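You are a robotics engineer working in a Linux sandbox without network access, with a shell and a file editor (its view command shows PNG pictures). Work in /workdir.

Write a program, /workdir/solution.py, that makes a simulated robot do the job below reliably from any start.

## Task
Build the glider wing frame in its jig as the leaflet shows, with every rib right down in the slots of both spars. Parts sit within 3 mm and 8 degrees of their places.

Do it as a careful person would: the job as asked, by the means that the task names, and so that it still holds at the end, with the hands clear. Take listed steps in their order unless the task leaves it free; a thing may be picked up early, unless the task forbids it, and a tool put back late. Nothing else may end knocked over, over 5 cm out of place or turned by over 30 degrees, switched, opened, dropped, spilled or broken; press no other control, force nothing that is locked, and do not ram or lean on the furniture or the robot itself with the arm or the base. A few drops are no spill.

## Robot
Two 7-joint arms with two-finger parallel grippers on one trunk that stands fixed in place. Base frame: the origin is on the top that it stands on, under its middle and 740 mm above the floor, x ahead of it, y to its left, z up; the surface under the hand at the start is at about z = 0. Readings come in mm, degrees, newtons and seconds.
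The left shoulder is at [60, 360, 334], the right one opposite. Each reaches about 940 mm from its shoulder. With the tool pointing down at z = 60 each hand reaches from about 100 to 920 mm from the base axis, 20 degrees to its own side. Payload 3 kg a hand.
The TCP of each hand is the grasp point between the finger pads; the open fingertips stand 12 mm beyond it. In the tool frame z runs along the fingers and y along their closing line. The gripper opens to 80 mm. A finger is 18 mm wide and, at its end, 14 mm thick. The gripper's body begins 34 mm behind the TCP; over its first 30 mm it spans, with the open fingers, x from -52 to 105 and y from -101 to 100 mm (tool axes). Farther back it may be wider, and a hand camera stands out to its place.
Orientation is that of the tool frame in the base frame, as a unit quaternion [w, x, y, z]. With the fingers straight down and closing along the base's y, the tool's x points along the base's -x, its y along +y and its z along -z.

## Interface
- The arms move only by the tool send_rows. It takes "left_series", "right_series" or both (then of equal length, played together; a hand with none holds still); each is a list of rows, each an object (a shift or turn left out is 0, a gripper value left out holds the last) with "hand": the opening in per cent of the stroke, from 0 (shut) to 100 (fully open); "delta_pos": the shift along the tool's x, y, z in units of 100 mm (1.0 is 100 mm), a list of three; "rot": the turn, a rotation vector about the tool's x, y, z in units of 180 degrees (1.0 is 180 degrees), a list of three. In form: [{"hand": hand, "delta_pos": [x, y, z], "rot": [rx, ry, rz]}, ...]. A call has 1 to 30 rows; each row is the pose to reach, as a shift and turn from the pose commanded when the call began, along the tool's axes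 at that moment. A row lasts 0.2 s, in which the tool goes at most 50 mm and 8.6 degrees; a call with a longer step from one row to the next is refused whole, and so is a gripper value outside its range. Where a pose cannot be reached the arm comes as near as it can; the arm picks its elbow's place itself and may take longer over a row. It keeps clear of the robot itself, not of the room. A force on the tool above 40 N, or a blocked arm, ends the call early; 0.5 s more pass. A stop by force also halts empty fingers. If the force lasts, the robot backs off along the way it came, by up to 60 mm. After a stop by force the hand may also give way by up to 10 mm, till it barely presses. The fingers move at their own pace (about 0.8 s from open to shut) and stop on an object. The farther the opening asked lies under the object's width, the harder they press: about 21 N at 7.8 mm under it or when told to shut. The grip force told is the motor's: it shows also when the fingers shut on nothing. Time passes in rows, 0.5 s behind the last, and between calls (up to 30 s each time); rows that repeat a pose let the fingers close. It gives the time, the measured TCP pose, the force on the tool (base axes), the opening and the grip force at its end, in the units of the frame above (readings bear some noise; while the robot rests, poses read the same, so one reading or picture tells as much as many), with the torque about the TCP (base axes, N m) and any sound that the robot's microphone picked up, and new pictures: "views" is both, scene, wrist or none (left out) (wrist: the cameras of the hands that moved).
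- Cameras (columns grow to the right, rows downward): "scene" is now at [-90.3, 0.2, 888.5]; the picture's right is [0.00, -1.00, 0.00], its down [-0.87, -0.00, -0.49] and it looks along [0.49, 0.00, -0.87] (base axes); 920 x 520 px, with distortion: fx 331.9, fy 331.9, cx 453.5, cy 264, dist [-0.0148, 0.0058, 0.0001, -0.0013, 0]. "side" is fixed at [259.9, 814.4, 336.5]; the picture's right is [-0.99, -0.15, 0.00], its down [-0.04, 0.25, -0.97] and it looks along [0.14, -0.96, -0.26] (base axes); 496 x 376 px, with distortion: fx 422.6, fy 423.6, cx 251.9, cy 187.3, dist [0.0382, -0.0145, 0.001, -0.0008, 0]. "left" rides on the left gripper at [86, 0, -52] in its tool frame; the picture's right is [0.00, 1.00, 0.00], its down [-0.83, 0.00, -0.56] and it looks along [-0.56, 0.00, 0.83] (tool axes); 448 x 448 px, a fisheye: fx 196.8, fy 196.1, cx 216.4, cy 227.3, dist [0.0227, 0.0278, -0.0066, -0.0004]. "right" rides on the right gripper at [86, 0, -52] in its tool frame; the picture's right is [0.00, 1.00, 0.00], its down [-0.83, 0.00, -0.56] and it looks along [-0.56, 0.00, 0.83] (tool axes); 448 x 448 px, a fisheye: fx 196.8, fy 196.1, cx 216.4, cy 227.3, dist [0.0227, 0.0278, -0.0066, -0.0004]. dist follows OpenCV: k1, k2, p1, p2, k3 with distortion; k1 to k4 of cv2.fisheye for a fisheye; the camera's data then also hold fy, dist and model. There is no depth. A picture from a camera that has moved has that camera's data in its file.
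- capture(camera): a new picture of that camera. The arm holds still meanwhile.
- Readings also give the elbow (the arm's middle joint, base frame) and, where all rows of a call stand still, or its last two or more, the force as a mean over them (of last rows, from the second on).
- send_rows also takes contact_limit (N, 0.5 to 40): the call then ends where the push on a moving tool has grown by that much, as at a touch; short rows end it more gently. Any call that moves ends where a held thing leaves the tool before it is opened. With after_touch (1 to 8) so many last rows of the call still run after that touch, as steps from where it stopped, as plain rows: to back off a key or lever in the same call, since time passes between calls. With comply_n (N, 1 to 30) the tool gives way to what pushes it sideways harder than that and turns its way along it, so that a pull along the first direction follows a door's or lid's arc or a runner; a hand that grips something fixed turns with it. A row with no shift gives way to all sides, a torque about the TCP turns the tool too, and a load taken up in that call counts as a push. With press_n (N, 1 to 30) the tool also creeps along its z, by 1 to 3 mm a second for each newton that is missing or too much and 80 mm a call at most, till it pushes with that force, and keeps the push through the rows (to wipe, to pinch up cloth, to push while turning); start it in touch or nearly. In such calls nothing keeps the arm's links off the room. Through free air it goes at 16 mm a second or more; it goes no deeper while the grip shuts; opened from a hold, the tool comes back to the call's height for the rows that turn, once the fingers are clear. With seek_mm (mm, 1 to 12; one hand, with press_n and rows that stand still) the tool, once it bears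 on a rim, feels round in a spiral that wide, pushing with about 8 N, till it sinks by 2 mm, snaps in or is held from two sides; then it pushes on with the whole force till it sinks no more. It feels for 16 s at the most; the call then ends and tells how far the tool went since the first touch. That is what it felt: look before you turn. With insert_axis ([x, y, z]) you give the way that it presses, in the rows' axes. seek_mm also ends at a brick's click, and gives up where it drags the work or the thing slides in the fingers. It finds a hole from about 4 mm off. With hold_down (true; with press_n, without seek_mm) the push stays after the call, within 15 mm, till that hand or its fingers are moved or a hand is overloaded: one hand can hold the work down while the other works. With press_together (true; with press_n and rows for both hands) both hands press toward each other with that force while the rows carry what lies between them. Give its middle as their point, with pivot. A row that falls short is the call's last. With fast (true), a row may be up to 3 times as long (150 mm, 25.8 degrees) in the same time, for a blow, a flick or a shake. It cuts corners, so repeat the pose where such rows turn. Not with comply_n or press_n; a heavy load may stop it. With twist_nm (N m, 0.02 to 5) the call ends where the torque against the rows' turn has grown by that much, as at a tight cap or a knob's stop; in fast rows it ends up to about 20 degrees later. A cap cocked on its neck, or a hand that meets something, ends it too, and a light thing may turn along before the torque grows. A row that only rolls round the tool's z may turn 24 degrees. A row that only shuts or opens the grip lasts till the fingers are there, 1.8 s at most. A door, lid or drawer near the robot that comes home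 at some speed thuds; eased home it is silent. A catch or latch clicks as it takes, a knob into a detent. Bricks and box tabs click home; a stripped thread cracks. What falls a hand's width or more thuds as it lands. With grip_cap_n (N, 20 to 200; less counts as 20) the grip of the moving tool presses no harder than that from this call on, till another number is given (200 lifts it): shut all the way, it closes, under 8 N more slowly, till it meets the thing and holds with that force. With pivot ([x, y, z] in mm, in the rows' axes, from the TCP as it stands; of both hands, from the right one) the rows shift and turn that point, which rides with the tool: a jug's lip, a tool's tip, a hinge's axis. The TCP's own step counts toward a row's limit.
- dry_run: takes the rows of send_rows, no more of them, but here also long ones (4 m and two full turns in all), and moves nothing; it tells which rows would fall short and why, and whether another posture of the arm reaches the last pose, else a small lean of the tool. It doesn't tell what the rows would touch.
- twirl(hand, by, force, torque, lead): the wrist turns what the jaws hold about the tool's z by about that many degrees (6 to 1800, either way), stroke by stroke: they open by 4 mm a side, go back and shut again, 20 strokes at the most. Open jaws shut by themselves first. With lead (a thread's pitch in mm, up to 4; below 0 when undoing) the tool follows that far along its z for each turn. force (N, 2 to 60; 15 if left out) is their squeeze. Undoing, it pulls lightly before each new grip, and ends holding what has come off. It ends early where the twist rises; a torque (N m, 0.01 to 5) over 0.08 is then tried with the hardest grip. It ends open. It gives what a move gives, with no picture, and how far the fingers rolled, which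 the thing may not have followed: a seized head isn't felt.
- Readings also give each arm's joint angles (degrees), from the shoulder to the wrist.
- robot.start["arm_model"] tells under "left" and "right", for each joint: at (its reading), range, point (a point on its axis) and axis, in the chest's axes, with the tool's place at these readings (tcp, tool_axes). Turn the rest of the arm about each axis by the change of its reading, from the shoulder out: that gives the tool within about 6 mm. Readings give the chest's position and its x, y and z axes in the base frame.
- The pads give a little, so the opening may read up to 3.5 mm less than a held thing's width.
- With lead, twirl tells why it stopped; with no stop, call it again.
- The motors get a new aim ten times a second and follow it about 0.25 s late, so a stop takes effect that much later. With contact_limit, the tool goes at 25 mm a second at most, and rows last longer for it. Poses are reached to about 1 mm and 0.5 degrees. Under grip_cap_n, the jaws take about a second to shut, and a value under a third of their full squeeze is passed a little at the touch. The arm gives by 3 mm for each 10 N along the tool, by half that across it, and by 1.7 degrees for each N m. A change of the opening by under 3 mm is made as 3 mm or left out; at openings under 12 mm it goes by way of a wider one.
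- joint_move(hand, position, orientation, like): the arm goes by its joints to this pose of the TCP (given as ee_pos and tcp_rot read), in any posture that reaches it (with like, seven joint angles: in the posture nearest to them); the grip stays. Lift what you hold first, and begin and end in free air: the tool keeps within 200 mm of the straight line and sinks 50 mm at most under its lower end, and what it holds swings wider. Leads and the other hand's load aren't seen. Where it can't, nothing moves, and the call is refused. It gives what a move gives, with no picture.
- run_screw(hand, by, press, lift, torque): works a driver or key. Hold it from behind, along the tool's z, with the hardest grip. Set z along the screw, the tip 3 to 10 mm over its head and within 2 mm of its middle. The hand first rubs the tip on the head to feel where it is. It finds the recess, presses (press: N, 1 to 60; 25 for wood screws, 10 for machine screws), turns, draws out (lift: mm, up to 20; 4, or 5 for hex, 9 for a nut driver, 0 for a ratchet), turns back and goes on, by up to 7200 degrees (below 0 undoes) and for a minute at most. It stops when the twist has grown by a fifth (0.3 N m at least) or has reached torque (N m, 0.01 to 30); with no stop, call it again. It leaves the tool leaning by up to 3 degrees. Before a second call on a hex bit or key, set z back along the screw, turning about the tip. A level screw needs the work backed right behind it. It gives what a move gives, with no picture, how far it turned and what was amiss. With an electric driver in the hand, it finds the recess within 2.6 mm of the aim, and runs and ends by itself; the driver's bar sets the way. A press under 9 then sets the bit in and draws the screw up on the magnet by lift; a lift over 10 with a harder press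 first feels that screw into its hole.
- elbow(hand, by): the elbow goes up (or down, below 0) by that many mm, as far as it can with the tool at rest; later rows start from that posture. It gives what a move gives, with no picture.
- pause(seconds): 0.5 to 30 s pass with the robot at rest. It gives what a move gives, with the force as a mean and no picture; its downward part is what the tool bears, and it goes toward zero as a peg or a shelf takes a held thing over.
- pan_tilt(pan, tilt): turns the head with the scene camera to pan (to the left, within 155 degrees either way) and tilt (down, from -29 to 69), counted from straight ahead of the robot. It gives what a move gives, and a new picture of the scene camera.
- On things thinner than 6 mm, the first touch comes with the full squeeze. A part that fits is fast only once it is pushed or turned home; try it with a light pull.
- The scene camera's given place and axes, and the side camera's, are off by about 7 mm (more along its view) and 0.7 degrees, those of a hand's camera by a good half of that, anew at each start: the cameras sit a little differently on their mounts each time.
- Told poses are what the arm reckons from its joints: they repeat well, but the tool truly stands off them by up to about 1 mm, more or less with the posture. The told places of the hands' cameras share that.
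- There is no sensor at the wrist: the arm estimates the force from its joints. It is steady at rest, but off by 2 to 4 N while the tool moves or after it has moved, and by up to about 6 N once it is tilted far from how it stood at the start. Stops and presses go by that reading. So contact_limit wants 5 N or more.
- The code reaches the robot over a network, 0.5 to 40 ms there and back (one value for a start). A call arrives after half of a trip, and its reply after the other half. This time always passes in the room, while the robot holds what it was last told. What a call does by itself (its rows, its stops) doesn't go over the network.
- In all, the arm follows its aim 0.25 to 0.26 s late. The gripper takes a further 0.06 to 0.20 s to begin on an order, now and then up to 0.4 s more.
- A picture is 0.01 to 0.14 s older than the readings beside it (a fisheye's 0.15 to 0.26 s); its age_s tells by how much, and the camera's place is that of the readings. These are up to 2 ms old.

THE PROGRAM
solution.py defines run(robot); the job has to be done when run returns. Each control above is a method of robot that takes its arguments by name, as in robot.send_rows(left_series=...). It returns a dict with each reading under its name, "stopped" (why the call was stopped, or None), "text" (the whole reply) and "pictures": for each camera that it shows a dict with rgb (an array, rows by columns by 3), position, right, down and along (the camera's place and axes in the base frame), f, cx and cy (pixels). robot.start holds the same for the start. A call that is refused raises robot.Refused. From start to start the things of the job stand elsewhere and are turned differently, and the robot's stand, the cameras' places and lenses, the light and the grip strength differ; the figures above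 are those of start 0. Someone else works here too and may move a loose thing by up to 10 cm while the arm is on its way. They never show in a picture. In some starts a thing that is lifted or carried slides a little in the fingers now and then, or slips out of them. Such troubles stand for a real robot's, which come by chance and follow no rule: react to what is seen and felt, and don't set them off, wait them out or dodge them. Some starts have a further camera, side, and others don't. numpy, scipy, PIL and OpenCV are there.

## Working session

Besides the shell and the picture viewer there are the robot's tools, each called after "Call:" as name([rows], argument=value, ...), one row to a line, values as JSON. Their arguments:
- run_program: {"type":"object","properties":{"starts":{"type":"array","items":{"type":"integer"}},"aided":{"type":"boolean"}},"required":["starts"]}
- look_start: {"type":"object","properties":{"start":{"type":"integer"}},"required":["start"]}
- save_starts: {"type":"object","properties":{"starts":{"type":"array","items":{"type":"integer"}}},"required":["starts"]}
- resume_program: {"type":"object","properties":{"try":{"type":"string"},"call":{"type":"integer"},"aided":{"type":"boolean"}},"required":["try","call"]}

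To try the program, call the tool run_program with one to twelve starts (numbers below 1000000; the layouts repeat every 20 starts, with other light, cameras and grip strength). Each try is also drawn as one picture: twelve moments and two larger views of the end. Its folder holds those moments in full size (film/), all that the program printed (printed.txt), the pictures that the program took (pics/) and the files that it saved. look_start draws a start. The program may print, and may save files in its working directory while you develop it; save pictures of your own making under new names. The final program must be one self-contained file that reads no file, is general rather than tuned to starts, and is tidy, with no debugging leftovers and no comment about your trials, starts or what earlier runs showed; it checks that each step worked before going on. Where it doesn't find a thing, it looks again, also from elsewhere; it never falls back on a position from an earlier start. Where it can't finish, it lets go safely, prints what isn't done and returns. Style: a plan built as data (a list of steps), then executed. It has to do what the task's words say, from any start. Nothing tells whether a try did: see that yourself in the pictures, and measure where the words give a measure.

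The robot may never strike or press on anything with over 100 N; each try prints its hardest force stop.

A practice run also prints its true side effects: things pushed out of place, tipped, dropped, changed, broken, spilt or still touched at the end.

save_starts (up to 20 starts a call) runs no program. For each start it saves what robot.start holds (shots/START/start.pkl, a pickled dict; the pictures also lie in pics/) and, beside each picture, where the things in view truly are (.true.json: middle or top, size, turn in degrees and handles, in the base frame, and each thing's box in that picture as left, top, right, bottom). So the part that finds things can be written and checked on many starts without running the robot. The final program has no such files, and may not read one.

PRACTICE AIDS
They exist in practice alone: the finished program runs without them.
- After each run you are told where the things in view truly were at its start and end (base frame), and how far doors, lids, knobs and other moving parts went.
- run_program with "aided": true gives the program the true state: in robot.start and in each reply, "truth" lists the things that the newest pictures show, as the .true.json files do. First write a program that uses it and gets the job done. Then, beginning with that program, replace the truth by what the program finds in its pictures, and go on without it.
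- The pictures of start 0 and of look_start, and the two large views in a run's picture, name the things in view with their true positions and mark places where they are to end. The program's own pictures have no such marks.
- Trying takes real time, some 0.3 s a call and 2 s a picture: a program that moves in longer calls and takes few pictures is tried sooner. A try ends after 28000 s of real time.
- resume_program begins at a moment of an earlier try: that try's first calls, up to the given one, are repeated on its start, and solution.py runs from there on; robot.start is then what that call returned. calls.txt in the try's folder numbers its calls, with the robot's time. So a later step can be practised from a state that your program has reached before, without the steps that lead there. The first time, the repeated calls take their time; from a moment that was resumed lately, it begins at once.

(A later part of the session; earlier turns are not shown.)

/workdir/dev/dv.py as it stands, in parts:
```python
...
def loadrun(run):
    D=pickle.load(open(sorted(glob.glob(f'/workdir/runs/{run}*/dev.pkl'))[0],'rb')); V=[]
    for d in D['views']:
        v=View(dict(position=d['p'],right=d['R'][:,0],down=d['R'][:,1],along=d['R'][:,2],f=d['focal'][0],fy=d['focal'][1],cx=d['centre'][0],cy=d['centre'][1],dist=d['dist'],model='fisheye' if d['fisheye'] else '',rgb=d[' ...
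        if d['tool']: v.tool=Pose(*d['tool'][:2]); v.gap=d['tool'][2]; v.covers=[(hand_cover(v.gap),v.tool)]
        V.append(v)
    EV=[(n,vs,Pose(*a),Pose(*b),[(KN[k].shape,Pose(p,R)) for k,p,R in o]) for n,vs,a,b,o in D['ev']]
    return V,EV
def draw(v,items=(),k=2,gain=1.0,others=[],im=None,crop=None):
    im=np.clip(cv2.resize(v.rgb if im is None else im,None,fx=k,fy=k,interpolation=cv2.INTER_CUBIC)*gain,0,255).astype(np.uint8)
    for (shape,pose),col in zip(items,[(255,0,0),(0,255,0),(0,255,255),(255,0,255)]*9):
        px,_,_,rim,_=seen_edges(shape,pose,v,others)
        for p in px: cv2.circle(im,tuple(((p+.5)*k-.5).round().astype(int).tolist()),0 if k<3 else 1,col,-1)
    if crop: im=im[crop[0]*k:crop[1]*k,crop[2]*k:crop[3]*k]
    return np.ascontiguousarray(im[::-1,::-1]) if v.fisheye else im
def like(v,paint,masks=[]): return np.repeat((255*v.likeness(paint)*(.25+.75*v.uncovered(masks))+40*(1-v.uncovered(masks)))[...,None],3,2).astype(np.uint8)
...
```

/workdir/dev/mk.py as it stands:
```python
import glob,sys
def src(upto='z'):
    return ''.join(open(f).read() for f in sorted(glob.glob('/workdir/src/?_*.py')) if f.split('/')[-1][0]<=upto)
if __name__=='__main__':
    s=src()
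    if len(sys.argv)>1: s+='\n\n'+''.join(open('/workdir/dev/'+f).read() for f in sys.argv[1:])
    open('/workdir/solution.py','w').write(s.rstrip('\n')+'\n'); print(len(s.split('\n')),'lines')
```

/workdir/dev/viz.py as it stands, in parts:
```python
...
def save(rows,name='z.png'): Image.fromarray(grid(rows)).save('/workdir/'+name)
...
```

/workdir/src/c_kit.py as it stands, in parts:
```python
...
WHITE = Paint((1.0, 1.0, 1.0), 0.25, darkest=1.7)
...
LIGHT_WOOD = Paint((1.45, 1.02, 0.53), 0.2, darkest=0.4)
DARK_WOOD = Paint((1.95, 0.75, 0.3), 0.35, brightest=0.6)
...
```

View /workdir/z.png

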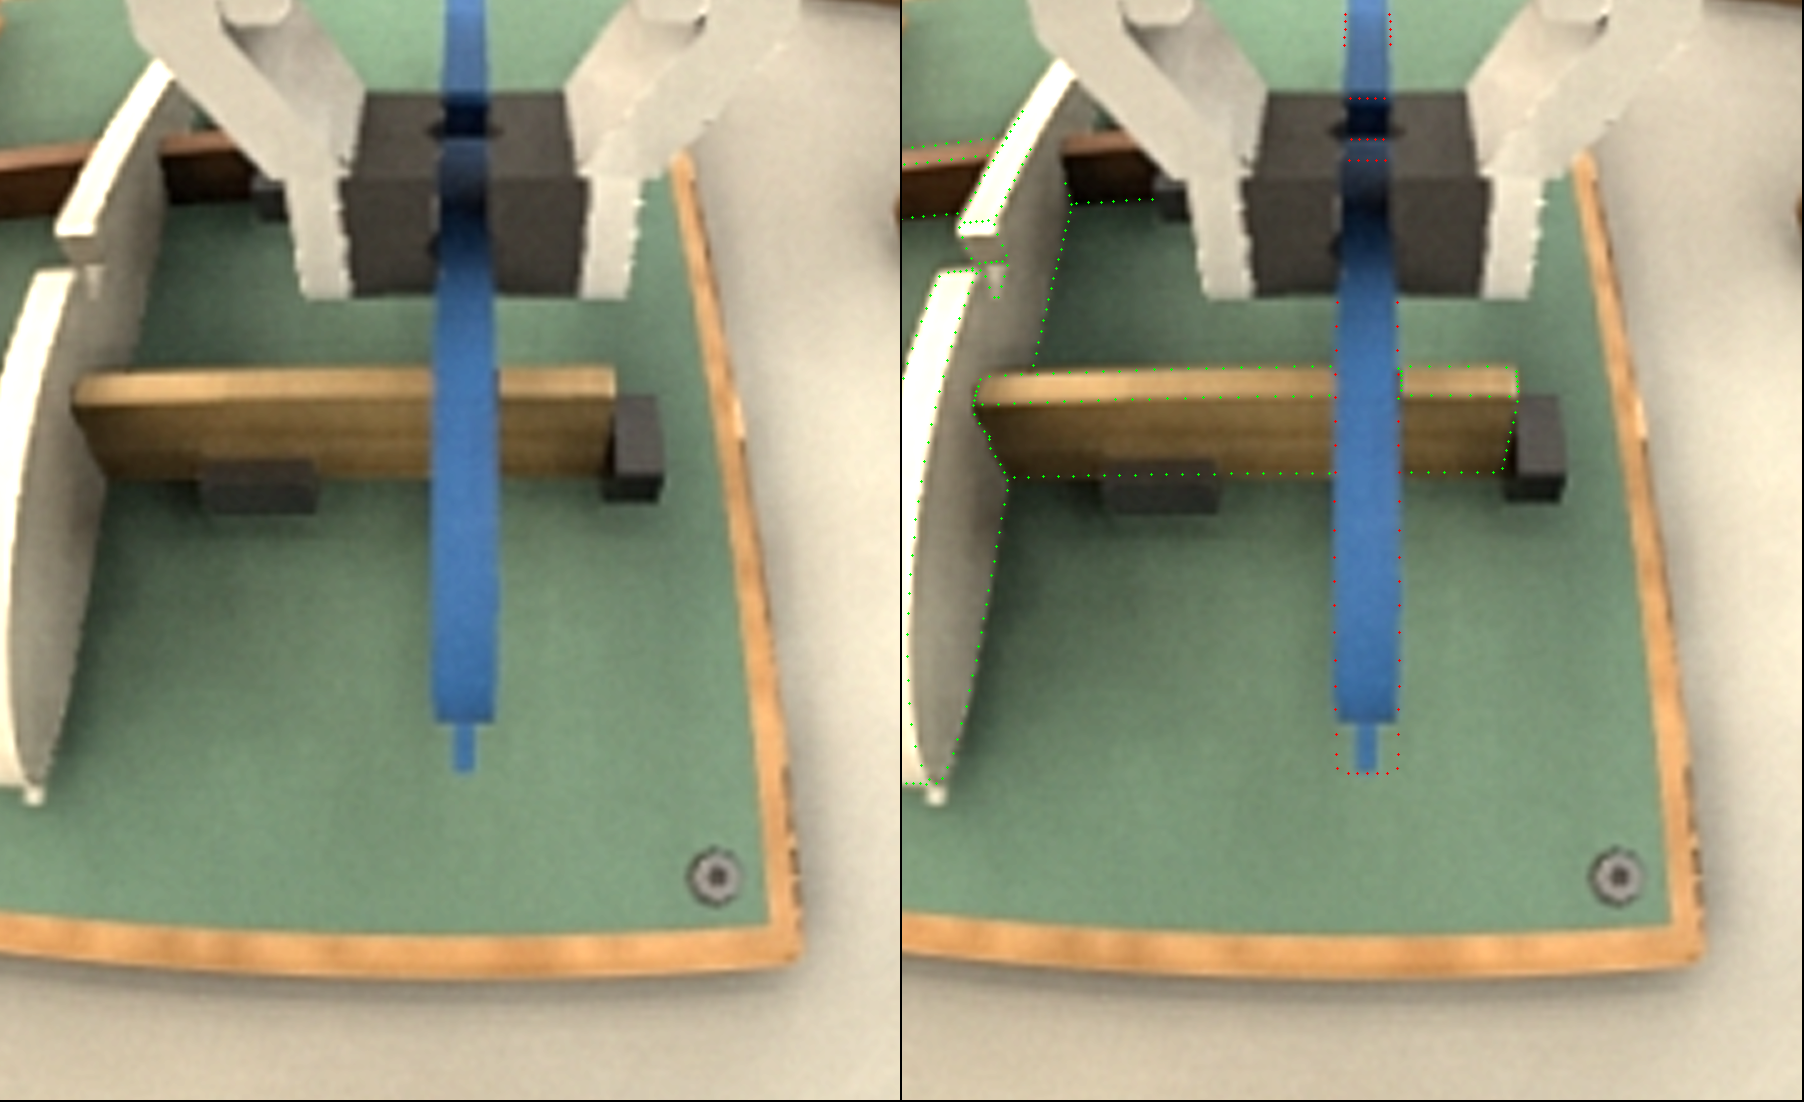

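```bash
cd /workdir && for r in 8 22 24 29 31; do echo == $r; grep -A4 "  level" runs/051_start$r/log.txt | grep -E "press|home|level" | cut -c1-200 | awk '/level/{l=$0} /home/{h=$3" "$4" "$5} /press/{print substr(l,8,30),h,substr($0,12)}' | head -6; done; echo; echo "first presses that ended above 6.8:"; for f in runs/04[3-9]*/log.txt runs/051*/log.txt; do grep -A4 "  level" $f | grep "press" | awk -v f=$f '{if ($5+0>6.8) print f, $0}' | cut -c1-220; done; echo total; cat runs/04[3-9]*/log.txt runs/051*/log.txt | grep -c "  level"
```

```text
== 8
  level [ 3.5 -0.  29.4][-0. 1 [ 255.3 -135.5 press 255,-135 -> 6.1 | 19.4/-0 18.0/2 15.7/4 13.9/6 10.6/7 7.4/7 6.1/7 6.6/-1 | xy [0.5  0.08]
  level [ 3.2  0.  29.9][-0. 1 [255.3 -75.6 39. press 255,-76 -> 5.7 | 19.1/-1 17.3/2 15.2/4 12.7/8 9.7/7 6.6/7 5.7/7 5.7/0 | xy [ 0.3  -0.15]
  level [ 2.8  0.  31.5][-0.   [ 255.6 -195.2 press 256,-195 -> 5.3 | 19.6/-1 17.3/2 15.6/4 13.9/7 10.9/7 8.1/8 5.3/8 5.9/0 | xy [-0.06  0.09]
  level [ 3.3 -0.  29.7][-0.   [256.2 -15.4 39. press 256,-15 -> 4.7 | 19.0/-0 17.3/2 15.6/6 14.0/11 11.8/13 8.6/10 4.7/5 4.9/-0 | xy [ 0.39 -0.22]
  level [ 3.2 -0.  29.4][-0.   [ 262.7 -255.8 press 263,-256 -> 11.4 | 20.6/2 20.4/9 20.1/13 17.1/13 13.7/13 11.5/14 11.4/20 11.4/22 11.8/1 | xy [-0.15 -0.24]
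== 22
  level [ 3.6  0.  29. ][ 0. 1 [ 255.5 -135.8 press 256,-136 -> 3.9 | 18.2/-0 17.4/4 15.6/6 14.1/9 11.1/8 8.9/12 8.8/18 3.9/9 3.9/0 | xy [0.57 0.74]
  level [ 3.1 -0.  29.7][ 0.   [255.6 -75.4 38.9][0.2 press 256,-75 -> 4.9 | 19.3/-0 17.4/3 15.6/5 12.9/7 10.4/9 7.5/8 4.9/9 4.9/1 | xy [0.09 0.29]
  level [ 3.6  0.  30.4][ 0.   [ 256. -195.2 press 256,-195 -> 8.7 | 19.7/0 18.4/4 17.0/7 15.3/11 14.4/14 11.6/15 9.1/15 8.9/21 8.7/23 9.0/1 | xy [ 0.09 -0.28]
  level [ 3.3 -0.  30.8][ 0.   [254.9 -15.9 40.1][ press 255,-16 -> 8.3 | 18.8/-1 17.0/4 15.5/8 14.1/11 11.2/11 8.6/12 8.4/20 8.3/22 8.6/1 | xy [0.46 0.37]
  level [ 3.8 -0.  30.2][ 0.   [ 258.1 -255.4 press 258,-255 -> 5.5 | 19.6/0 17.3/3 16.1/7 15.1/9 13.3/12 10.7/11 7.4/11 5.5/11 5.7/0 | xy [ 0.06 -0.21]
  level [ 3.4 -0.  31.1][ 0.   [256.8 44. 40.6][ press 257,44 -> 5.0 | 19.3/-1 17.2/3 14.9/4 12.8/6 9.9/6 6.9/5 5.0/2 5.5/-2 | xy [-0.1   0.16]
== 24
  level [ 3.2  0.  30.7][-0.   [254. -85.6 39.7][0.3 press 254,-86 -> 5.6 | 20.0/0 16.7/0 15.8/5 13.0/7 11.0/6 7.7/8 5.6/7 5.6/1 | xy [ 0.07 -0.04]
  level [ 3.3  0.  30.2][-0. 1 [255.4 -25.8 39.4][0. press 255,-26 -> 6.2 | 19.3/-1 17.1/0 14.7/3 12.5/4 9.5/5 6.2/4 6.5/-1 | xy [ 0.3  -0.02]
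  level [ 3.3 -0.  28.9][-0.   [ 255.3 -144.9 press 255,-145 -> 3.8 | 20.0/-0 17.6/3 16.0/8 14.7/9 12.5/12 10.1/12 9.4/18 3.8/9 4.1/0 | xy [-0.19  0.59]
  level [ 3.6  0.  30.4][-0.   [256.8 34.7 39.7][ press 257,35 -> 4.2 | 18.3/2 16.4/3 16.3/11 15.0/13 12.3/12 8.7/13 4.2/11 4.4/1 | xy [-0.43 -0.22]
  level [ 3.6  0.  30.2][-0. 1 [ 255.6 -204.6 press 256,-205 -> 5.1 | 18.1/-0 17.7/4 16.3/6 14.8/8 13.7/12 9.9/10 6.7/11 5.1/11 5.4/-1 | xy [-0.3   0.15]
  level [ 2.7 -0.  29.7][-0. 1 [254.9 94.2 38.8][-0.1 press 255,94 -> 6.1 | 19.3/0 17.4/2 16.4/6 14.2/8 12.4/10 9.3/9 6.1/9 6.8/-1 | xy [ 0.33 -0.04]
== 29
  level [ 3.4  0.  29.5][-0.   [255.1 -85.6 38.7][0.2 press 255,-86 -> 3.0 | 18.9/0 17.5/3 15.3/6 12.9/7 10.4/7 9.5/12 9.2/20 8.9/21 8.7/12 3.0/16 3.7/-1 | xy [0.97 0.38]
  level [ 4.2 -0.  29.3][-0.   [256.3 -24.5 38.7][ press 256,-24 -> 5.6 | 18.6/-0 17.0/3 15.2/7 13.6/11 10.8/11 7.3/9 5.6/10 5.6/0 | xy [-0.14 -0.4 ]
  level [ 3.8 -0.  29.2][-0.   [ 256.3 -145.2 press 256,-145 -> 5.7 | 20.1/-1 18.4/4 18.4/8 17.0/12 14.5/13 10.9/13 7.9/13 5.7/13 6.2/-1 | xy [ 0.08 -0.23]
  level [ 3.4 -0.  29.9][-0.   [256.5 34.7 39.2][-0. press 257,35 -> 6.1 | 18.6/0 17.1/3 15.9/9 14.4/12 11.4/14 8.5/14 6.1/13 6.3/1 | xy [ 0.11 -0.12]
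  level [ 2.9 -0.  29.9][-0. 1 [ 256. -205.6 press 256,-206 -> 4.8 | 18.7/-0 17.3/3 16.1/5 13.6/8 11.0/8 8.0/8 6.3/8 4.8/8 5.0/-0 | xy [-0.07 -0.02]
  level [ 4.2 -0.  28.4][-0.   [257.7 94.9 37.9][ press 258,95 -> 4.3 | 19.0/0 17.6/4 16.5/8 14.9/10 12.0/12 10.3/14 9.6/21 9.1/22 4.3/12 4.5/1 | xy [-0.59 -0.69]
== 31
  level [ 3.4 -0.  29.2][ 0.   [257. -85.3 38.7][ press 257,-85 -> 4.5 | 19.9/0 18.1/4 16.1/6 13.7/8 10.7/8 9.4/8 4.5/8 4.6/1 | xy [1.04 0.27]
  level [ 3.8 -0.  29.8][ 0.   [256.2 -25.4 38.9][ press 256,-25 -> 3.6 | 18.6/-1 16.9/2 15.2/6 13.0/7 9.4/8 7.6/7 3.6/7 3.7/2 | xy [-0.07 -0.13]
  level [ 3.9 -0.  28.9][ 0.   [ 257.4 -145.5 press 257,-145 -> 5.9 | 19.9/0 17.4/-0 17.2/7 16.3/13 14.2/13 11.2/12 9.6/16 5.9/12 6.4/-1 | xy [0.07 0.28]
  level [ 3.9  0.  29.9][ 0.   [256.8 34.4 39.2][ press 257,34 -> 5.1 | 18.1/1 16.7/3 14.0/6 11.5/6 9.2/8 6.3/7 5.1/7 5.3/1 | xy [0.19 0.12]
  level [ 3.5 -0.  29.5][ 0.   [ 258. -205.4 press 258,-205 -> 5.9 | 18.9/0 17.3/4 15.8/6 13.6/8 10.8/8 7.3/8 5.9/9 6.1/2 | xy [-0.09 -0.03]
  level [ 3.  -0.  28.3][ 0. 1 [256.9 94.8 37.5][ press 257,95 -> 6.0 | 19.0/0 17.6/5 16.6/10 14.1/11 11.0/12 9.6/16 6.0/12 6.0/2 | xy [-0.64 -0.11]

first presses that ended above 6.8:
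runs/043_start22/log.txt  556.9     press 257,-256 -> 12.9 | 19.5/-1 17.4/3 16.3/5 15.4/9 13.7/14 13.5/17 13.2/21 12.9/22 13.2/1 | xy [ 0.27 -0.25]
runs/043_start27/log.txt  359.2     press 255,-145 -> 9.5 | 19.1/0 17.8/5 16.9/9 15.4/12 12.5/14 10.5/16 9.5/18 9.5/23 9.5/0 | xy [ 0.13 -0.32]
runs/043_start27/log.txt  635.7     press 257,93 -> 9.4 | 19.7/-0 18.0/4 15.8/7 14.7/10 14.2/15 12.8/19 10.9/19 10.4/20 9.4/23 9.8/1 | xy [-0.23  0.32]
runs/051_start22/log.txt  389.2     press 256,-195 -> 8.7 | 19.7/0 18.4/4 17.0/7 15.3/11 14.4/14 11.6/15 9.1/15 8.9/21 8.7/23 9.0/1 | xy [ 0.09 -0.28]
runs/051_start22/log.txt  571.8     press 255,-16 -> 8.3 | 18.8/-1 17.0/4 15.5/8 14.1/11 11.2/11 8.6/12 8.4/20 8.3/22 8.6/1 | xy [0.46 0.37]
runs/051_start32/log.txt 1622.9     press 255,93 -> 9.0 | 19.4/-0 17.7/4 14.5/4 13.5/8 12.1/12 10.8/15 9.2/18 9.1/21 9.0/22 9.3/1 | xy [0.34 0.59]
runs/051_start8/log.txt  584.6     press 263,-256 -> 11.4 | 20.6/2 20.4/9 20.1/13 17.1/13 13.7/13 11.5/14 11.4/20 11.4/22 11.8/1 | xy [-0.15 -0.24]
total
109
```

```bash
cd /workdir && for k in "043_start22 556.9" "043_start27 359.2" "043_start27 635.7" "051_start22 389.2" "051_start22 571.8" "051_start32 1622.9"; do set -- $k; echo == $1; grep -A5 "^ *$2  *press" runs/$1/log.txt | cut -c1-170; done; echo; echo === 32; sed -n '/STEP left white/,/STEP right blue/p' runs/051_start32/log.txt | grep -vE "refine|press |lines|home|bias|leaflet" | cut -c1-250 | head -100
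```

```text
== 043_start22
 556.9     press 257,-256 -> 12.9 | 19.5/-1 17.4/3 16.3/5 15.4/9 13.7/14 13.5/17 13.2/21 12.9/22 13.2/1 | xy [ 0.27 -0.25]
 562.3    !! moved main spar [256.0, -105.0, 19.0] -90.0 -> [255.0, -106.0, 19.0] -90.0 1
 564.7     press 257,-257 -> 11.8 | 13.0/6 12.9/12 12.8/15 12.3/21 12.1/22 11.8/24 12.1/-0 | xy [-0.4 -0.4]
 571.6     press 257,-257 -> 11.1 | 11.9/7 11.8/12 11.7/15 11.4/21 11.1/22 11.3/1 | xy [ 0.2 -0.2]
 579.4     press 257,-257 -> 9.3 | 11.2/6 11.1/12 10.9/15 10.7/21 9.8/20 9.3/23 9.7/0 | xy [ 0.09 -0.2 ]
 586.3     press 257,-258 -> 9.3 | 9.5/6 9.5/10 9.4/16 9.3/21 9.3/24 9.7/0 | xy [ 0.19 -0.1 ]
== 043_start27
 359.2     press 255,-145 -> 9.5 | 19.1/0 17.8/5 16.9/9 15.4/12 12.5/14 10.5/16 9.5/18 9.5/23 9.5/0 | xy [ 0.13 -0.32]
 365.0     press 256,-146 -> 4.9 | 9.4/7 9.2/14 7.4/14 4.9/14 4.9/-0 | xy [-0.  -0.2]
 377.9     press 319,-140 -> 2.8 | 12.0/0 9.2/1 6.2/2 3.4/2 2.8/4 4.8/-0 | xy [-0.13 -0.15]
 392.0     press 252,-140 -> 0.4 | 5.6/0 3.9/4 2.1/6 2.0/12 0.4/16 0.4/19 0.4/24 1.7/-0 | xy [-0.33  0.14]
 405.1     press 319,-140 -> 0.5 | 2.8/1 0.9/4 0.7/10 0.6/15 0.6/19 0.5/24 1.7/1 | xy [ 0.17 -0.05]
 406.9 STEP left white rib into both spars call 276 cpu 31
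== 043_start27
 635.7     press 257,93 -> 9.4 | 19.7/-0 18.0/4 15.8/7 14.7/10 14.2/15 12.8/19 10.9/19 10.4/20 9.4/23 9.8/1 | xy [-0.23  0.32]
 641.6     press 257,93 -> 9.4 | 9.6/7 9.4/14 9.4/21 9.4/22 9.7/0 | xy [0.1 0.2]
 648.0     press 257,91 -> 9.3 | 9.7/5 9.6/12 9.5/16 9.3/24 9.7/0 | xy [0.29 1.82]
 655.3     press 257,89 -> 9.3 | 9.5/5 9.4/12 9.3/19 9.3/20 9.3/23 9.6/1 | xy [0.28 2.62]
 663.6     press 257,88 -> 9.2 | 9.5/2 9.4/8 9.3/16 9.2/20 9.2/22 9.2/24 9.6/0 | xy [0.18 3.22]
 670.9     press 257,87 -> 9.5 | 9.9/2 9.8/8 9.6/15 9.6/20 9.5/25 9.9/0 | xy [0.17 3.92]
== 051_start22
 389.2     press 256,-195 -> 8.7 | 19.7/0 18.4/4 17.0/7 15.3/11 14.4/14 11.6/15 9.1/15 8.9/21 8.7/23 9.0/1 | xy [ 0.09 -0.28]
 397.1     press 256,-195 -> 8.8 | 8.8/7 9.0/12 8.9/19 8.9/20 8.8/22 8.8/24 9.2/0 | xy [ 0.4 -0.4]
 404.2     press 256,-193 -> 8.7 | 9.2/1 8.8/8 8.7/15 8.7/19 8.7/23 9.0/1 | xy [ 0.3  -1.68]
 411.1     press 256,-192 -> 8.7 | 9.6/2 8.9/8 8.8/12 8.7/18 8.7/22 9.0/0 | xy [ 0.39 -2.88]
 418.2     press 256,-190 -> 8.7 | 11.0/2 9.0/3 8.8/10 8.7/15 8.7/22 9.3/0 | xy [ 0.09 -3.68]
 419.3    !! moved wing rib [295.0, -135.0, 24.0] -90.0 -> [295.0, -134.0, 27.0] -90.0 0
== 051_start22
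 571.8     press 255,-16 -> 8.3 | 18.8/-1 17.0/4 15.5/8 14.1/11 11.2/11 8.6/12 8.4/20 8.3/22 8.6/1 | xy [0.46 0.37]
 577.4     press 255,-16 -> 4.4 | 8.2/7 8.1/13 8.0/21 4.4/11 4.5/-0 | xy [0.1 0. ]
 591.2     press 320,-10 -> 3.1 | 12.1/-0 9.2/1 6.5/2 3.9/3 3.4/4 3.1/7 4.8/0 | xy [0.51 0.13]
 602.3     press 253,-10 -> 2.1 | 5.7/-1 2.9/1 2.5/8 2.3/14 2.1/22 3.3/-0 | xy [0.11 0.32]
 608.6    !! moved main spar [255.0, -104.0, 19.0] -90.0 -> [256.0, -105.0, 19.0] -90.0 7
 613.8     press 320,-10 -> 1.0 | 3.6/1 1.9/6 1.8/13 1.7/17 1.0/21 2.4/0 | xy [0.21 0.13]
== 051_start32
1622.9     press 255,93 -> 9.0 | 19.4/-0 17.7/4 14.5/4 13.5/8 12.1/12 10.8/15 9.2/18 9.1/21 9.0/22 9.3/1 | xy [0.34 0.59]
1630.0     press 255,94 -> 8.7 | 9.1/7 9.1/12 8.9/18 8.8/22 8.7/24 8.9/-2 | xy [0.3 0.4]
1631.1    !! moved wing rib [296.0, -25.0, 27.0] -90.0 -> [294.0, -26.0, 29.0] -90.0 2
1635.7    !! moved wing rib [294.0, -26.0, 29.0] -90.0 -> [295.0, -26.0, 26.0] -90.0 1
1637.8     press 255,91 -> 6.0 | 9.0/0 6.8/4 6.8/7 6.7/9 6.4/11 6.0/13 7.4/-0 | xy [0.08 2.09]
1650.5     press 317,100 -> 2.5 | 12.7/-0 10.0/1 7.0/1 4.6/2 2.5/2 4.3/-1 | xy [ 0.44 -0.05]

=== 32
 451.5 STEP left white rib into both spars call 310 cpu 47
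 461.8     grasp ('[ 337.3 -311.6   35.8][ 0.  14.  -0.3]', 20)
 469.5     grasp ('[ 337.3 -310.8   35.8][-0.  14.  -0.3]', 20)
 476.9    !! moved wing rib [370.0, -310.0, 37.0] -90.0 -> [372.0, -307.0, 23.0] -90.0 16
 476.9    ## call 322 stopped in row 3 (right hand): the held thing left the tool; the commanded pose is now the measured one ['stopped in row 3 (right hand): the held thing left the tool; the commanded pose is now the measured one']
 476.9 TROUBLE the white rib has slipped out of the fingers
 484.4 STEP left white rib into both spars call 327 cpu 54
 493.2     make_out v [30, 31] [(0.4, [323.0, -272.0, 12.0], 51), (0.38, [313.0, -274.0, 4.0], 88), (0.38, [323.0, -267.0, 3.0], 92), (0.36, [316.0, -269.0, 5.0], 95), (0.35, [305.0, -272.0, 13.0], 51), (0.33, [307.0, -276.0, 9.0], 123)]
 510.9     make_out v [32, 33] [(0.34, [341.0, -263.0, 6.0], 109), (0.32, [367.0, -267.0, 12.0], 58), (0.31, [375.0, -267.0, 9.0], 108), (0.3, [362.0, -275.0, 13.0], 56), (0.29, [336.0, -275.0, 6.0], 110), (0.29, [354.0, -267.0, 10.0], 60)]
 528.0     make_out v [32, 33, 34, 35] [(0.32, [357.0, -267.0, 12.0], 57), (0.31, [374.0, -274.0, 10.0], 60), (0.31, [350.0, -267.0, 8.0], 107), (0.31, [364.0, -278.0, 7.0], 107), (0.29, [385.0, -276.0, 9.0], 71), (0.29, [346.0, -264.0, 6.0], 110)]
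 550.6     make_out v [36, 37] [(0.35, [343.0, -264.0, 11.0], 58), (0.32, [357.0, -274.0, 6.0], 109), (0.3, [352.0, -267.0, 8.0], 107), (0.3, [351.0, -264.0, 6.0], 109), (0.29, [363.0, -268.0, 11.0], 57), (0.29, [383.0, -275.0, 10.0], 62)]
 550.6   LOCATE white rib near [ 369. -311.   23.] None call 350
 550.6 TROUBLE no white rib is to be found
 563.9   stock white rib [(337.0, -307.0, 3), (805.0, 300.0, 18), (820.0, -429.0, -14), (-51.0, -290.0, 13)]
 563.9   stock blue rib [(336.0, -356.0, -2), (325.0, 285.0, 2)]
 563.9   stock carbon tube [(424.0, -39.0, 88), (496.0, 351.0, 0), (430.0, -228.0, -88), (388.0, -459.0, 78)]
 563.9   stock servo saddle [(604.0, -369.0, -30), (499.0, 39.0, 53), (505.0, -153.0, -39), (853.0, -375.0, 63)]
 563.9 STEP left white rib into both spars call 355 cpu 96
 582.9     make_out v [39, 40] [(0.38, [318.0, -275.0, 2.0], 91), (0.37, [325.0, -267.0, 4.0], 95), (0.37, [331.0, -270.0, 12.0], 51), (0.37, [302.0, -268.0, 5.0], 98), (0.34, [311.0, -278.0, 8.0], 123), (0.34, [314.0, -275.0, 13.0], 50)]
 598.0     make_out v [41, 42] [(0.22, [187.0, -259.0, 16.0], 157), (0.19, [194.0, -266.0, 12.0], 113), (0.18, [191.0, -270.0, 9.0], 108), (0.15, [189.0, -272.0, 19.0], 104), (0.14, [161.0, -260.0, 11.0], 92), (0.13, [189.0, -268.0, 21.0], 17)]
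 611.5     make_out v [41, 42, 43, 44] [(0.16, [195.0, -268.0, 13.0], 114), (0.16, [187.0, -264.0, 15.0], 172), (0.15, [189.0, -267.0, 8.0], 110), (0.15, [196.0, -280.0, 13.0], 85), (0.15, [189.0, -268.0, 22.0], 18), (0.13, [181.0, -273.0, 12.0], 87)
 630.5     make_out v [45, 46] [(0.24, [145.0, -244.0, 6.0], 87), (0.19, [175.0, -268.0, 6.0], 93), (0.19, [190.0, -262.0, 15.0], 163), (0.19, [165.0, -256.0, 12.0], 102), (0.18, [173.0, -258.0, 6.0], 100), (0.16, [170.0, -257.0, 18.0], 19)]
 630.5   LOCATE white rib near [ 373. -305.   22.] None call 375
 666.1     make_out v [48, 49] [(0.41, [738.0, 355.0, 9.0], 68), (0.34, [738.0, 260.0, 9.0], 67), (0.3, [741.0, 237.0, 12.0], 56), (0.26, [745.0, 334.0, 8.0], 111), (0.25, [744.0, 320.0, 10.0], 121), (0.22, [751.0, 265.0, 8.0], 109)]
 686.5     make_out v [50, 51] [(0.36, [616.0, 387.0, 21.0], 174), (0.34, [595.0, 388.0, 19.0], 171), (0.32, [615.0, 387.0, 28.0], 7), (0.32, [607.0, 396.0, 19.0], 33), (0.3, [584.0, 380.0, 19.0], 106), (0.3, [590.0, 389.0, 32.0], 169)]
 703.3     make_out v [50, 51, 52, 53] [(0.35, [588.0, 388.0, 15.0], 171), (0.33, [603.0, 394.0, 13.0], 149), (0.33, [608.0, 395.0, 20.0], 34), (0.32, [576.0, 380.0, 17.0], 105), (0.3, [610.0, 389.0, 14.0], 178), (0.29, [625.0, 430.0, 33.0], 21)]
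 725.8     make_out v [54, 55] [(0.4, [601.0, 387.0, 23.0], 7), (0.33, [631.0, 388.0, 17.0], 177), (0.32, [608.0, 396.0, 20.0], 34), (0.32, [603.0, 394.0, 13.0], 152), (0.31, [603.0, 389.0, 16.0], 173), (0.3, [583.0, 380.0, 18.0], 105)]
 725.8   LOCATE white rib near [840. 311.  22.] None call 408
 744.9 TROUBLE there is no room to look at the white rib
 756.2   stock white rib [(334.0, -306.0, -2), (802.0, -435.0, -21), (790.0, 285.0, 18), (127.0, 324.0, 40)]
 756.2   stock blue rib [(336.0, -354.0, -3), (328.0, 285.0, 2)]
 756.2   stock carbon tube [(427.0, -39.0, 88), (505.0, 351.0, 0), (430.0, -228.0, -88), (346.0, -456.0, -82)]
 756.2   stock servo saddle [(607.0, -372.0, -30), (499.0, 42.0, 53), (814.0, -375.0, 40), (757.0, -351.0, -87)]
 756.2 STEP left white rib into both spars call 421 cpu 187
 777.5     make_out v [58, 59] [(0.35, [317.0, -262.0, 2.0], 97), (0.34, [353.0, -305.0, 41.0], 132), (0.33, [347.0, -270.0, 13.0], 49), (0.32, [330.0, -301.0, 40.0], 53), (0.3, [340.0, -265.0, 5.0], 93), (0.27, [352.0, -279.0, 4.0], 91)]
 793.1     make_out v [60, 61] [(0.28, [333.0, -261.0, 7.0], 110), (0.26, [204.0, -258.0, 14.0], 123), (0.25, [172.0, -253.0, 4.0], 91), (0.23, [159.0, -246.0, 9.0], 67), (0.22, [164.0, -251.0, 5.0], 88), (0.22, [186.0, -252.0, 5.0], 96)]
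 806.8     make_out v [60, 61, 62, 63] [(0.26, [319.0, -261.0, 7.0], 110), (0.24, [199.0, -272.0, 3.0], 90), (0.23, [204.0, -259.0, 15.0], 121), (0.22, [163.0, -249.0, 5.0], 85), (0.22, [198.0, -259.0, 8.0], 102), (0.21, [188.0, -252.0, 8.0], 115)]
 826.4     make_out v [64, 65] [(0.3, [207.0, -255.0, 13.0], 114), (0.28, [312.0, -261.0, 8.0], 112), (0.22, [160.0, -242.0, 8.0], 72), (0.22, [187.0, -252.0, 5.0], 100), (0.2, [185.0, -245.0, 16.0], 10), (0.19, [170.0, -255.0, 5.0], 90)]
 826.4   LOCATE white rib near [ 370. -307.   22.] None call 443
 869.8     make_out v [68, 69] [(0.31, [937.0, -549.0, 23.0], 74), (0.31, [938.0, -557.0, 18.0], 75), (0.3, [1005.0, -544.0, 21.0], 21), (0.27, [1000.0, -537.0, 25.0], 30), (0.27, [1003.0, -540.0, 21.0], 30), (0.24, [941.0, -558.0, 18.0], 15)]
 869.8 TROUBLE there is no room to look at the white rib
 886.6   stock white rib [(325.0, -307.0, 3), (808.0, 288.0, 18), (832.0, -432.0, -27), (-48.0, -290.0, 13)]
 886.6   stock blue rib [(336.0, -356.0, -2), (328.0, 285.0, 3), (425.0, -347.0, 21)]
 886.6   stock carbon tube [(427.0, -39.0, 88), (493.0, 351.0, 0), (745.0, -450.0, -86), (25.0, 27.0, -4)]
 886.6   stock servo saddle [(607.0, -369.0, -30), (853.0, -366.0, -21), (760.0, -351.0, -88), (811.0, -369.0, 50)]
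 886.6 STEP left white rib into both spars call 471 cpu 250
 903.8     make_out v [71, 72] [(0.4, [314.0, -276.0, 4.0], 90), (0.4, [314.0, -275.0, 3.0], 90), (0.39, [292.0, -263.0, 4.0], 94), (0.37, [336.0, -268.0, 5.0], 96), (0.36, [302.0, -268.0, 12.0], 52), (0.35, [328.0, -269.0, 13.0], 50)]
 920.1     make_out v [73, 74] [(0.33, [325.0, -275.0, 7.0], 111), (0.31, [319.0, -263.0, 8.0], 105), (0.31, [316.0, -269.0, 5.0], 86), (0.31, [360.0, -276.0, 7.0], 110), (0.28, [353.0, -264.0, 7.0], 106), (0.26, [337.0, -273.0, 4.0], 90)]
 937.4     make_out v [73, 74, 75, 76] [(0.3, [323.0, -277.0, 8.0], 111), (0.3, [346.0, -265.0, 7.0], 106), (0.29, [311.0, -267.0, 10.0], 59), (0.29, [321.0, -275.0, 3.0], 90), (0.28, [361.0, -268.0, 5.0], 97), (0.26, [309.0, -265.0, 7.0], 109)]
 967.9     make_out v [77, 78] [(0.3, [350.0, -269.0, 9.0], 69), (0.3, [346.0, -266.0, 6.0], 107), (0.3, [324.0, -274.0, 7.0], 112), (0.3, [371.0, -268.0, 4.0], 93), (0.3, [323.0, -263.0, 6.0], 107), (0.27, [371.0, -272.0, 7.0], 73)]
 967.9   LOCATE white rib near [ 361. -305.   22.] None call 496
 983.2 TROUBLE there is no room to look at the white rib
 996.3   stock white rib [(337.0, -303.0, -3), (805.0, 276.0, 16), (796.0, 306.0, -3), (358.0, 318.0, -2)]
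 996.3   stock blue rib [(336.0, -354.0, -3), (328.0, 285.0, 3)]
 996.3   stock carbon tube [(430.0, -39.0, 88), (511.0, 351.0, 0), (430.0, -231.0, -88), (391.0, -432.0, 80)]
 996.3   stock servo saddle [(607.0, -369.0, -30), (805.0, -363.0, -45), (499.0, 39.0, -45), (499.0, -156.0, 45)]
 996.3 STEP left white rib into both spars call 508 cpu 308
1007.0     grasp ('[ 339.3 -301.5   38.2][ 0.  14.  -4.2]', 20)
1015.5     grasp ('[ 339.1 -303.4   38.2][-0.  14.  -3.8]', 20)
1022.5 TROUBLE the fingers have missed the white rib
1026.3 STEP left white rib into both spars call 521 cpu 313
1037.0     make_out v [82, 83] [(0.4, [371.0, -301.0, 42.0], 132), (0.38, [352.0, -303.0, 38.0], 120), (0.37, [357.0, -299.0, 43.0], 52), (0.33, [320.0, -303.0, 36.0], 113), (0.3, [368.0, -306.0, 45.0], 66), (0.3, [358.0, -298.0, 40.0], 122)]
1050.1     make_out v [82, 83, 84, 85] [(0.38, [371.0, -302.0, 41.0], 130), (0.34, [357.0, -299.0, 43.0], 52), (0.33, [317.0, -276.0, 12.0], 52), (0.32, [302.0, -280.0, 11.0], 61), (0.31, [311.0, -274.0, 4.0], 88), (0.31, [319.0, -271.0, 3.0], 89)]
1069.8     make_out v [86, 87] [(0.35, [327.0, -275.0, 9.0], 65), (0.35, [314.0, -273.0, 3.0], 92), (0.34, [306.0, -277.0, 11.0], 61), (0.34, [301.0, -269.0, 4.0], 89), (0.33, [316.0, -271.0, 4.0], 91), (0.33, [338.0, -277.0, 3.0], 90)]
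1084.2     make_out v [86, 87, 88, 89] [(0.35, [311.0, -269.0, 5.0], 87), (0.35, [323.0, -269.0, 2.0], 93), (0.35, [343.0, -270.0, 13.0], 50), (0.34, [338.0, -276.0, 3.0], 91), (0.34, [299.0, -278.0, 11.0], 58), (0.31, [315.0, -273.0, 3.0], 90)]
1084.2   LOCATE white rib near [ 372. -304.   23.] None call 540
1084.2 TROUBLE no white rib is to be found
1106.5   stock white rib [(347.0, -308.0, -6), (802.0, -441.0, -18), (787.0, 282.0, 18), (853.0, 345.0, 7)]
1106.5   stock blue rib [(336.0, -354.0, -3), (328.0, 285.0, 2)]
1106.5   stock carbon tube [(427.0, -42.0, 88), (505.0, 351.0, 0), (430.0, -228.0, -88), (346.0, -456.0, -82)]
1106.5   stock servo saddle [(607.0, -372.0, -30), (841.0, -372.0, 60), (499.0, -156.0, 45), (763.0, -354.0, -88)]
1106.5 STEP left white rib into both spars call 545 cpu 369
1117.6     grasp None
1117.6     grasp None
1117.6     improvise [ 371. -311.   22.] ('left', '[ 370.8 -310.8   36.1][  0.    0.  179.7] open 16 w 6.0 held [36.   0.  28.2][  0.  -0. 180.]')
1140.5   took white rib gap 5.2 slip [ 0.16  0.   -0.68  0.    0.09  0.  ] call 556
1140.5     grasp ('[380.1 168.3  30. ][   0.    14.  -179.5]', 20)
1161.6   ASIDE [383.7 168.7  45.2][   0.     0.1 -179.4] call 570
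1170.6     make_out v [91, 92] [(0.33, [258.0, 163.0, 23.0], 60), (0.3, [285.0, 171.0, 18.0], 123), (0.3, [266.0, 171.0, 23.0], 65), (0.29, [293.0, 167.0, 22.0], 117), (0.22, [225.0, 161.0, 9.0], 115), (0.21, [202.0, 160.0, 13.0], 60)]
1186.3     make_out v [93, 94] [(0.29, [400.0, 305.0, 11.0], 110), (0.28, [398.0, 304.0, 13.0], 110), (0.28, [421.0, 307.0, 14.0], 122), (0.27, [425.0, 314.0, 11.0], 62), (0.26, [415.0, 311.0, 17.0], 62), (0.23, [395.0, 303.0, 16.0], 111)]
1201.2     make_out v [93, 94, 95, 96] [(0.29, [392.0, 302.0, 23.0], 114), (0.26, [395.0, 303.0, 16.0], 111), (0.26, [411.0, 310.0, 22.0], 61), (0.26, [424.0, 300.0, 24.0], 112), (0.25, [388.0, 301.0, 24.0], 116), (0.24, [403.0, 309.0, 25.0], 55)]
1223.6     make_out v [97, 98] [(0.32, [397.0, 302.0, 19.0], 111), (0.27, [394.0, 301.0, 24.0], 116), (0.25, [323.0, 164.0, 25.0], 55), (0.25, [412.0, 310.0, 21.0], 64), (0.24, [434.0, 301.0, 23.0], 110), (0.22, [404.0, 308.0, 28.0], 56)]
1223.6   LOCATE white rib near [348. 168.  23.] None call 587
1223.6 TROUBLE no white rib is to be found
1239.8   stock white rib [(304.0, 165.0, 3), (811.0, 291.0, 18), (823.0, -444.0, -18), (-51.0, -290.0, 13)]
1239.8   stock blue rib [(336.0, -354.0, -3), (328.0, 285.0, 3), (425.0, -347.0, 21)]
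1239.8   stock carbon tube [(427.0, -39.0, 88), (493.0, 351.0, 0), (346.0, -456.0, -82), (430.0, -225.0, -88)]
1239.8   stock servo saddle [(607.0, -369.0, -30), (853.0, -366.0, -29), (760.0, -348.0, -88), (502.0, 42.0, 39)]
1239.8 STEP left white rib into both spars call 593 cpu 427
1250.8     grasp ('[379.7 168.7  30.3][   0.    14.  -178.7]', 20)
1260.3     grasp ('[379.7 167.9  30.3][   0.    14.  -178.8]', 20)
1267.5   took white rib gap 5.5 slip [-0.81  0.   -0.18  0.    0.33  0.  ] call 604
1285.3    !! moved rear spar [317.0, -55.0, 16.0] -90.0 -> [317.0, -55.0, 16.0] -90.0 6
1288.3    !! moved rear spar [317.0, -55.0, 16.0] -90.0 -> [317.0, -55.0, 16.0] -90.0 0
1288.3   level [ 4.1  0.  30.8][ 0.  13.7 -0. ]
1316.5    !! moved main spar [255.0, -55.0, 21.0] -90.0 -> [256.0, -55.0, 19.0] -90.0 8
1344.2 STEP right blue rib into both spars call 665 cpu 434
```

```bash
cd /workdir && cat > dev/t29.py <<'E'
from dv import *
V,EV=loadrun('051_start32')
rows=[]
ids=[30,31,91,92]
rows=[[draw(V[i],k=1,gain=1.0) for i in ids],[draw(V[i],k=1,im=like(V[i],WHITE)) for i in ids]]
ids=[82,83,39,40]
rows+=[[draw(V[i],k=1,gain=1.0) for i in ids],[draw(V[i],k=1,im=like(V[i],WHITE)) for i in ids]]
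save(rows)
E
cd dev && python t29.py
```

```text
(no output)
```

View /workdir/z.png

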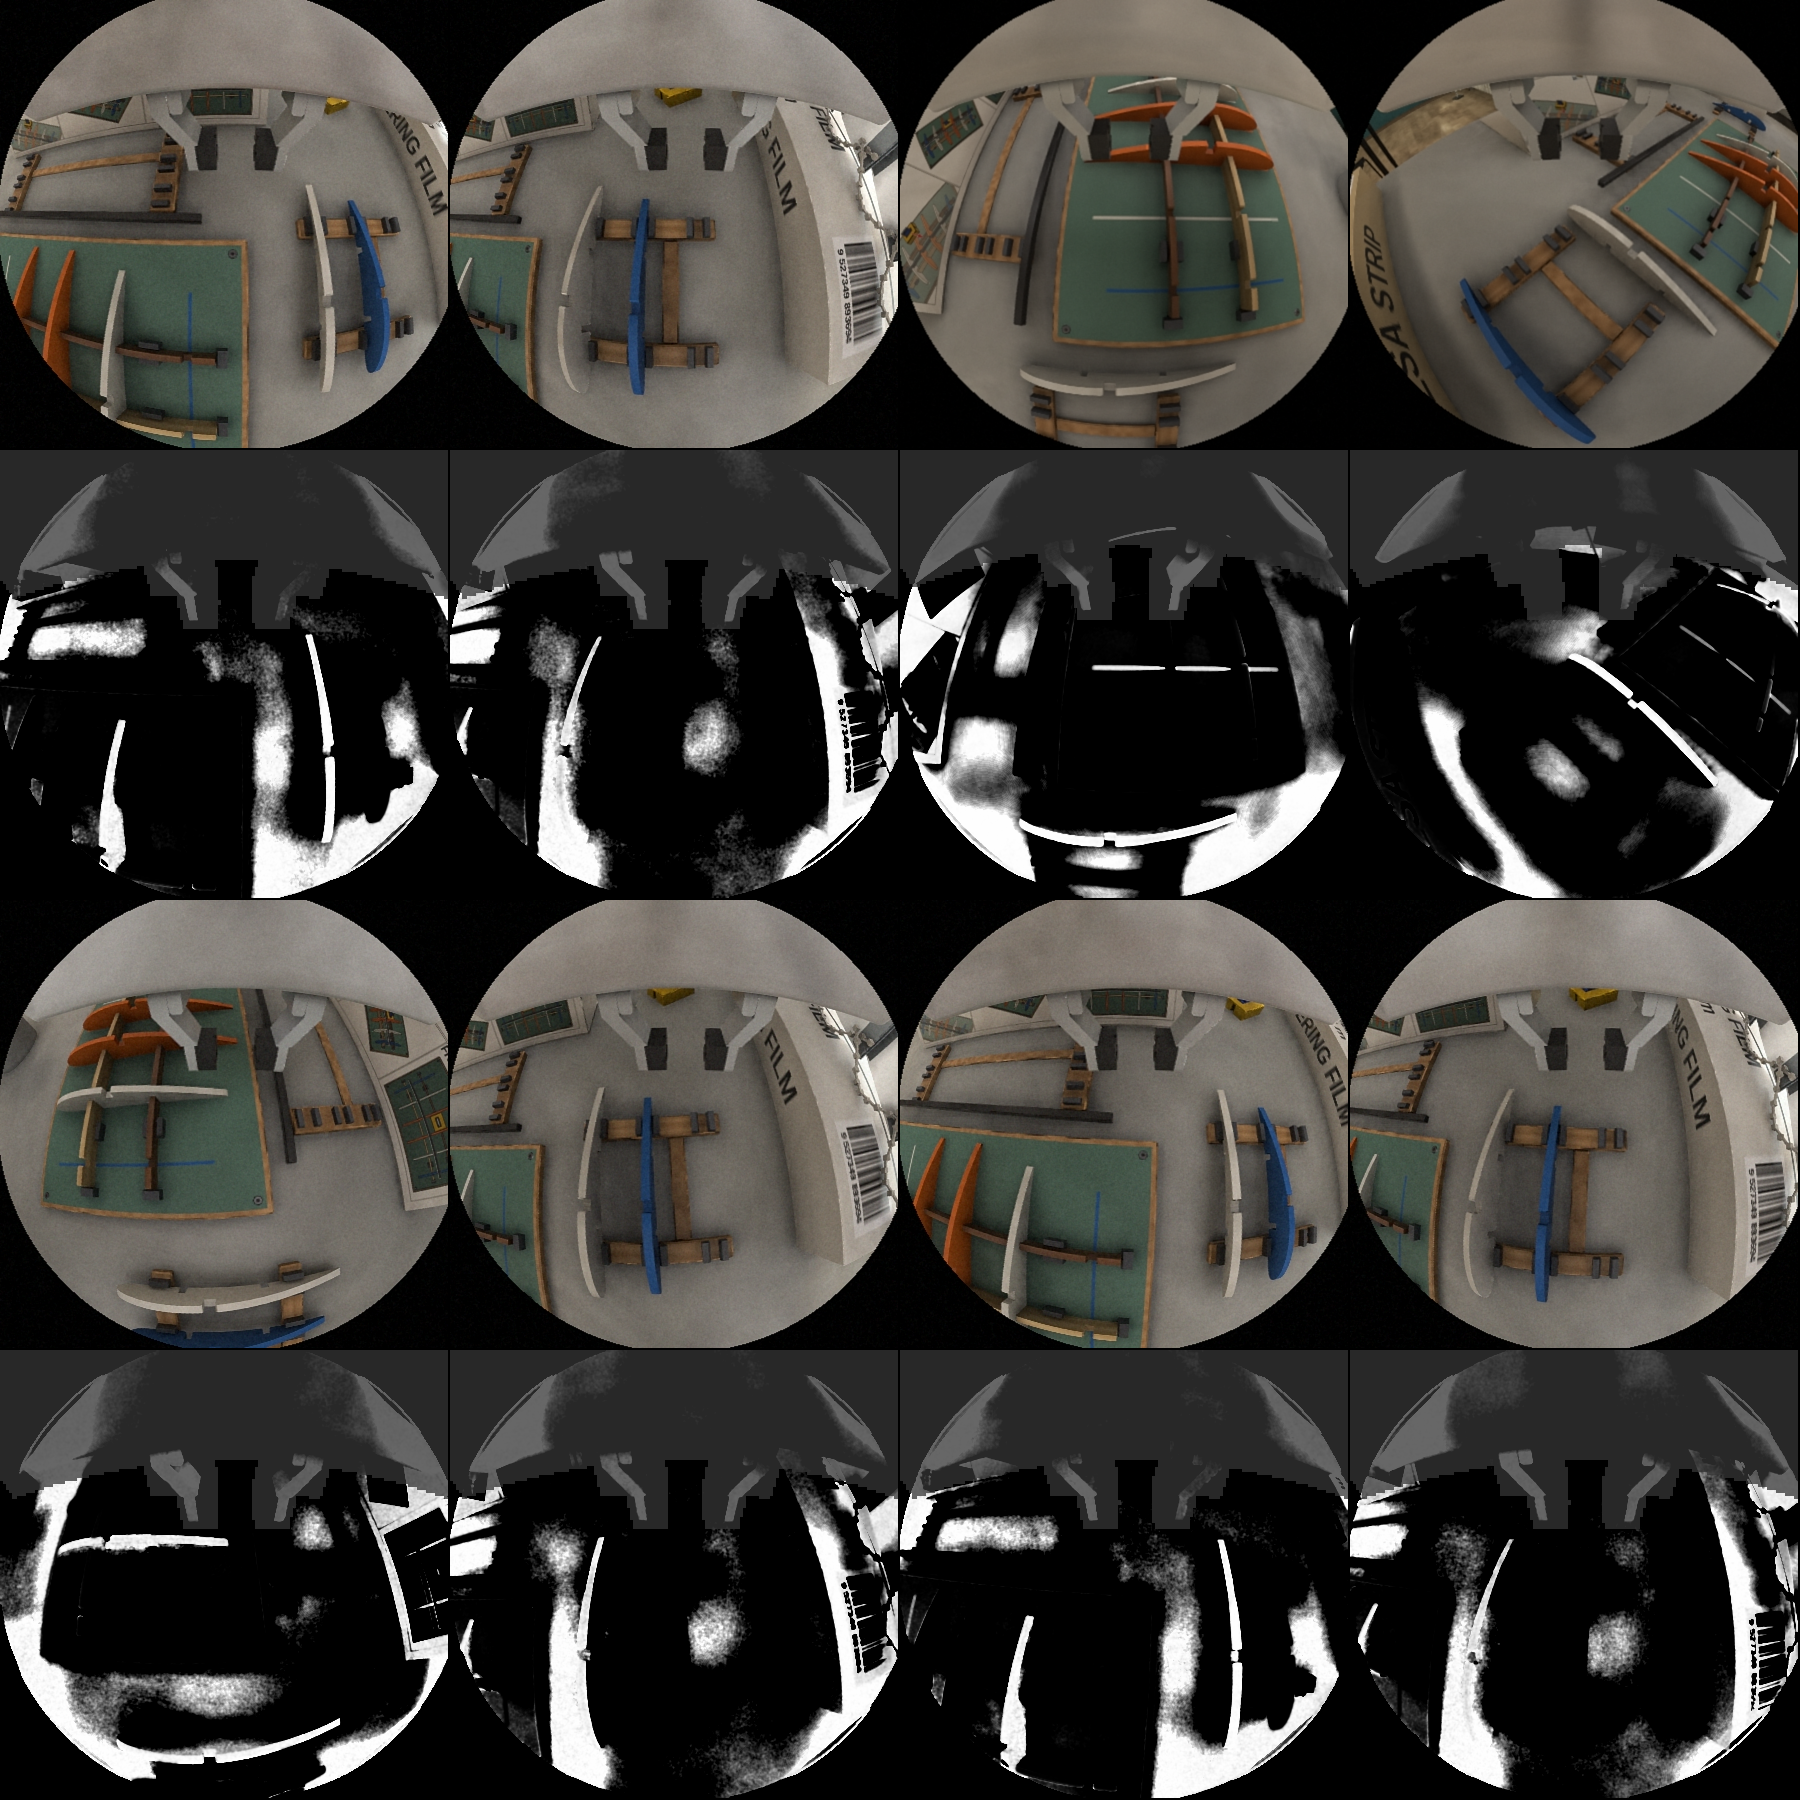

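```bash
cd /workdir && cat > dev/t29.py <<'E'
from dv import *
V,EV=loadrun('051_start34')
print([ (i,v.fisheye) for i,v in enumerate(V)][:12])
v=V[10]
rows=[[draw(v,k=2,crop=(60,400,60,400)),draw(v,k=2,im=like(v,DARK_WOOD),crop=(60,400,60,400)),draw(v,k=2,im=like(v,LIGHT_WOOD),crop=(60,400,60,400))]]
v=V[9]
c=(150,320,380,550)
rows+=[[draw(v,k=4,crop=c),draw(v,k=4,im=like(v,DARK_WOOD),crop=c),draw(v,k=4,im=like(v,LIGHT_WOOD),crop=c)]]
save(rows)
E
cd dev && python t29.py
```

```text
[(0, False), (1, True), (2, True), (3, True), (4, True), (5, True), (6, True), (7, True), (8, True), (9, False), (10, True), (11, True)]
```

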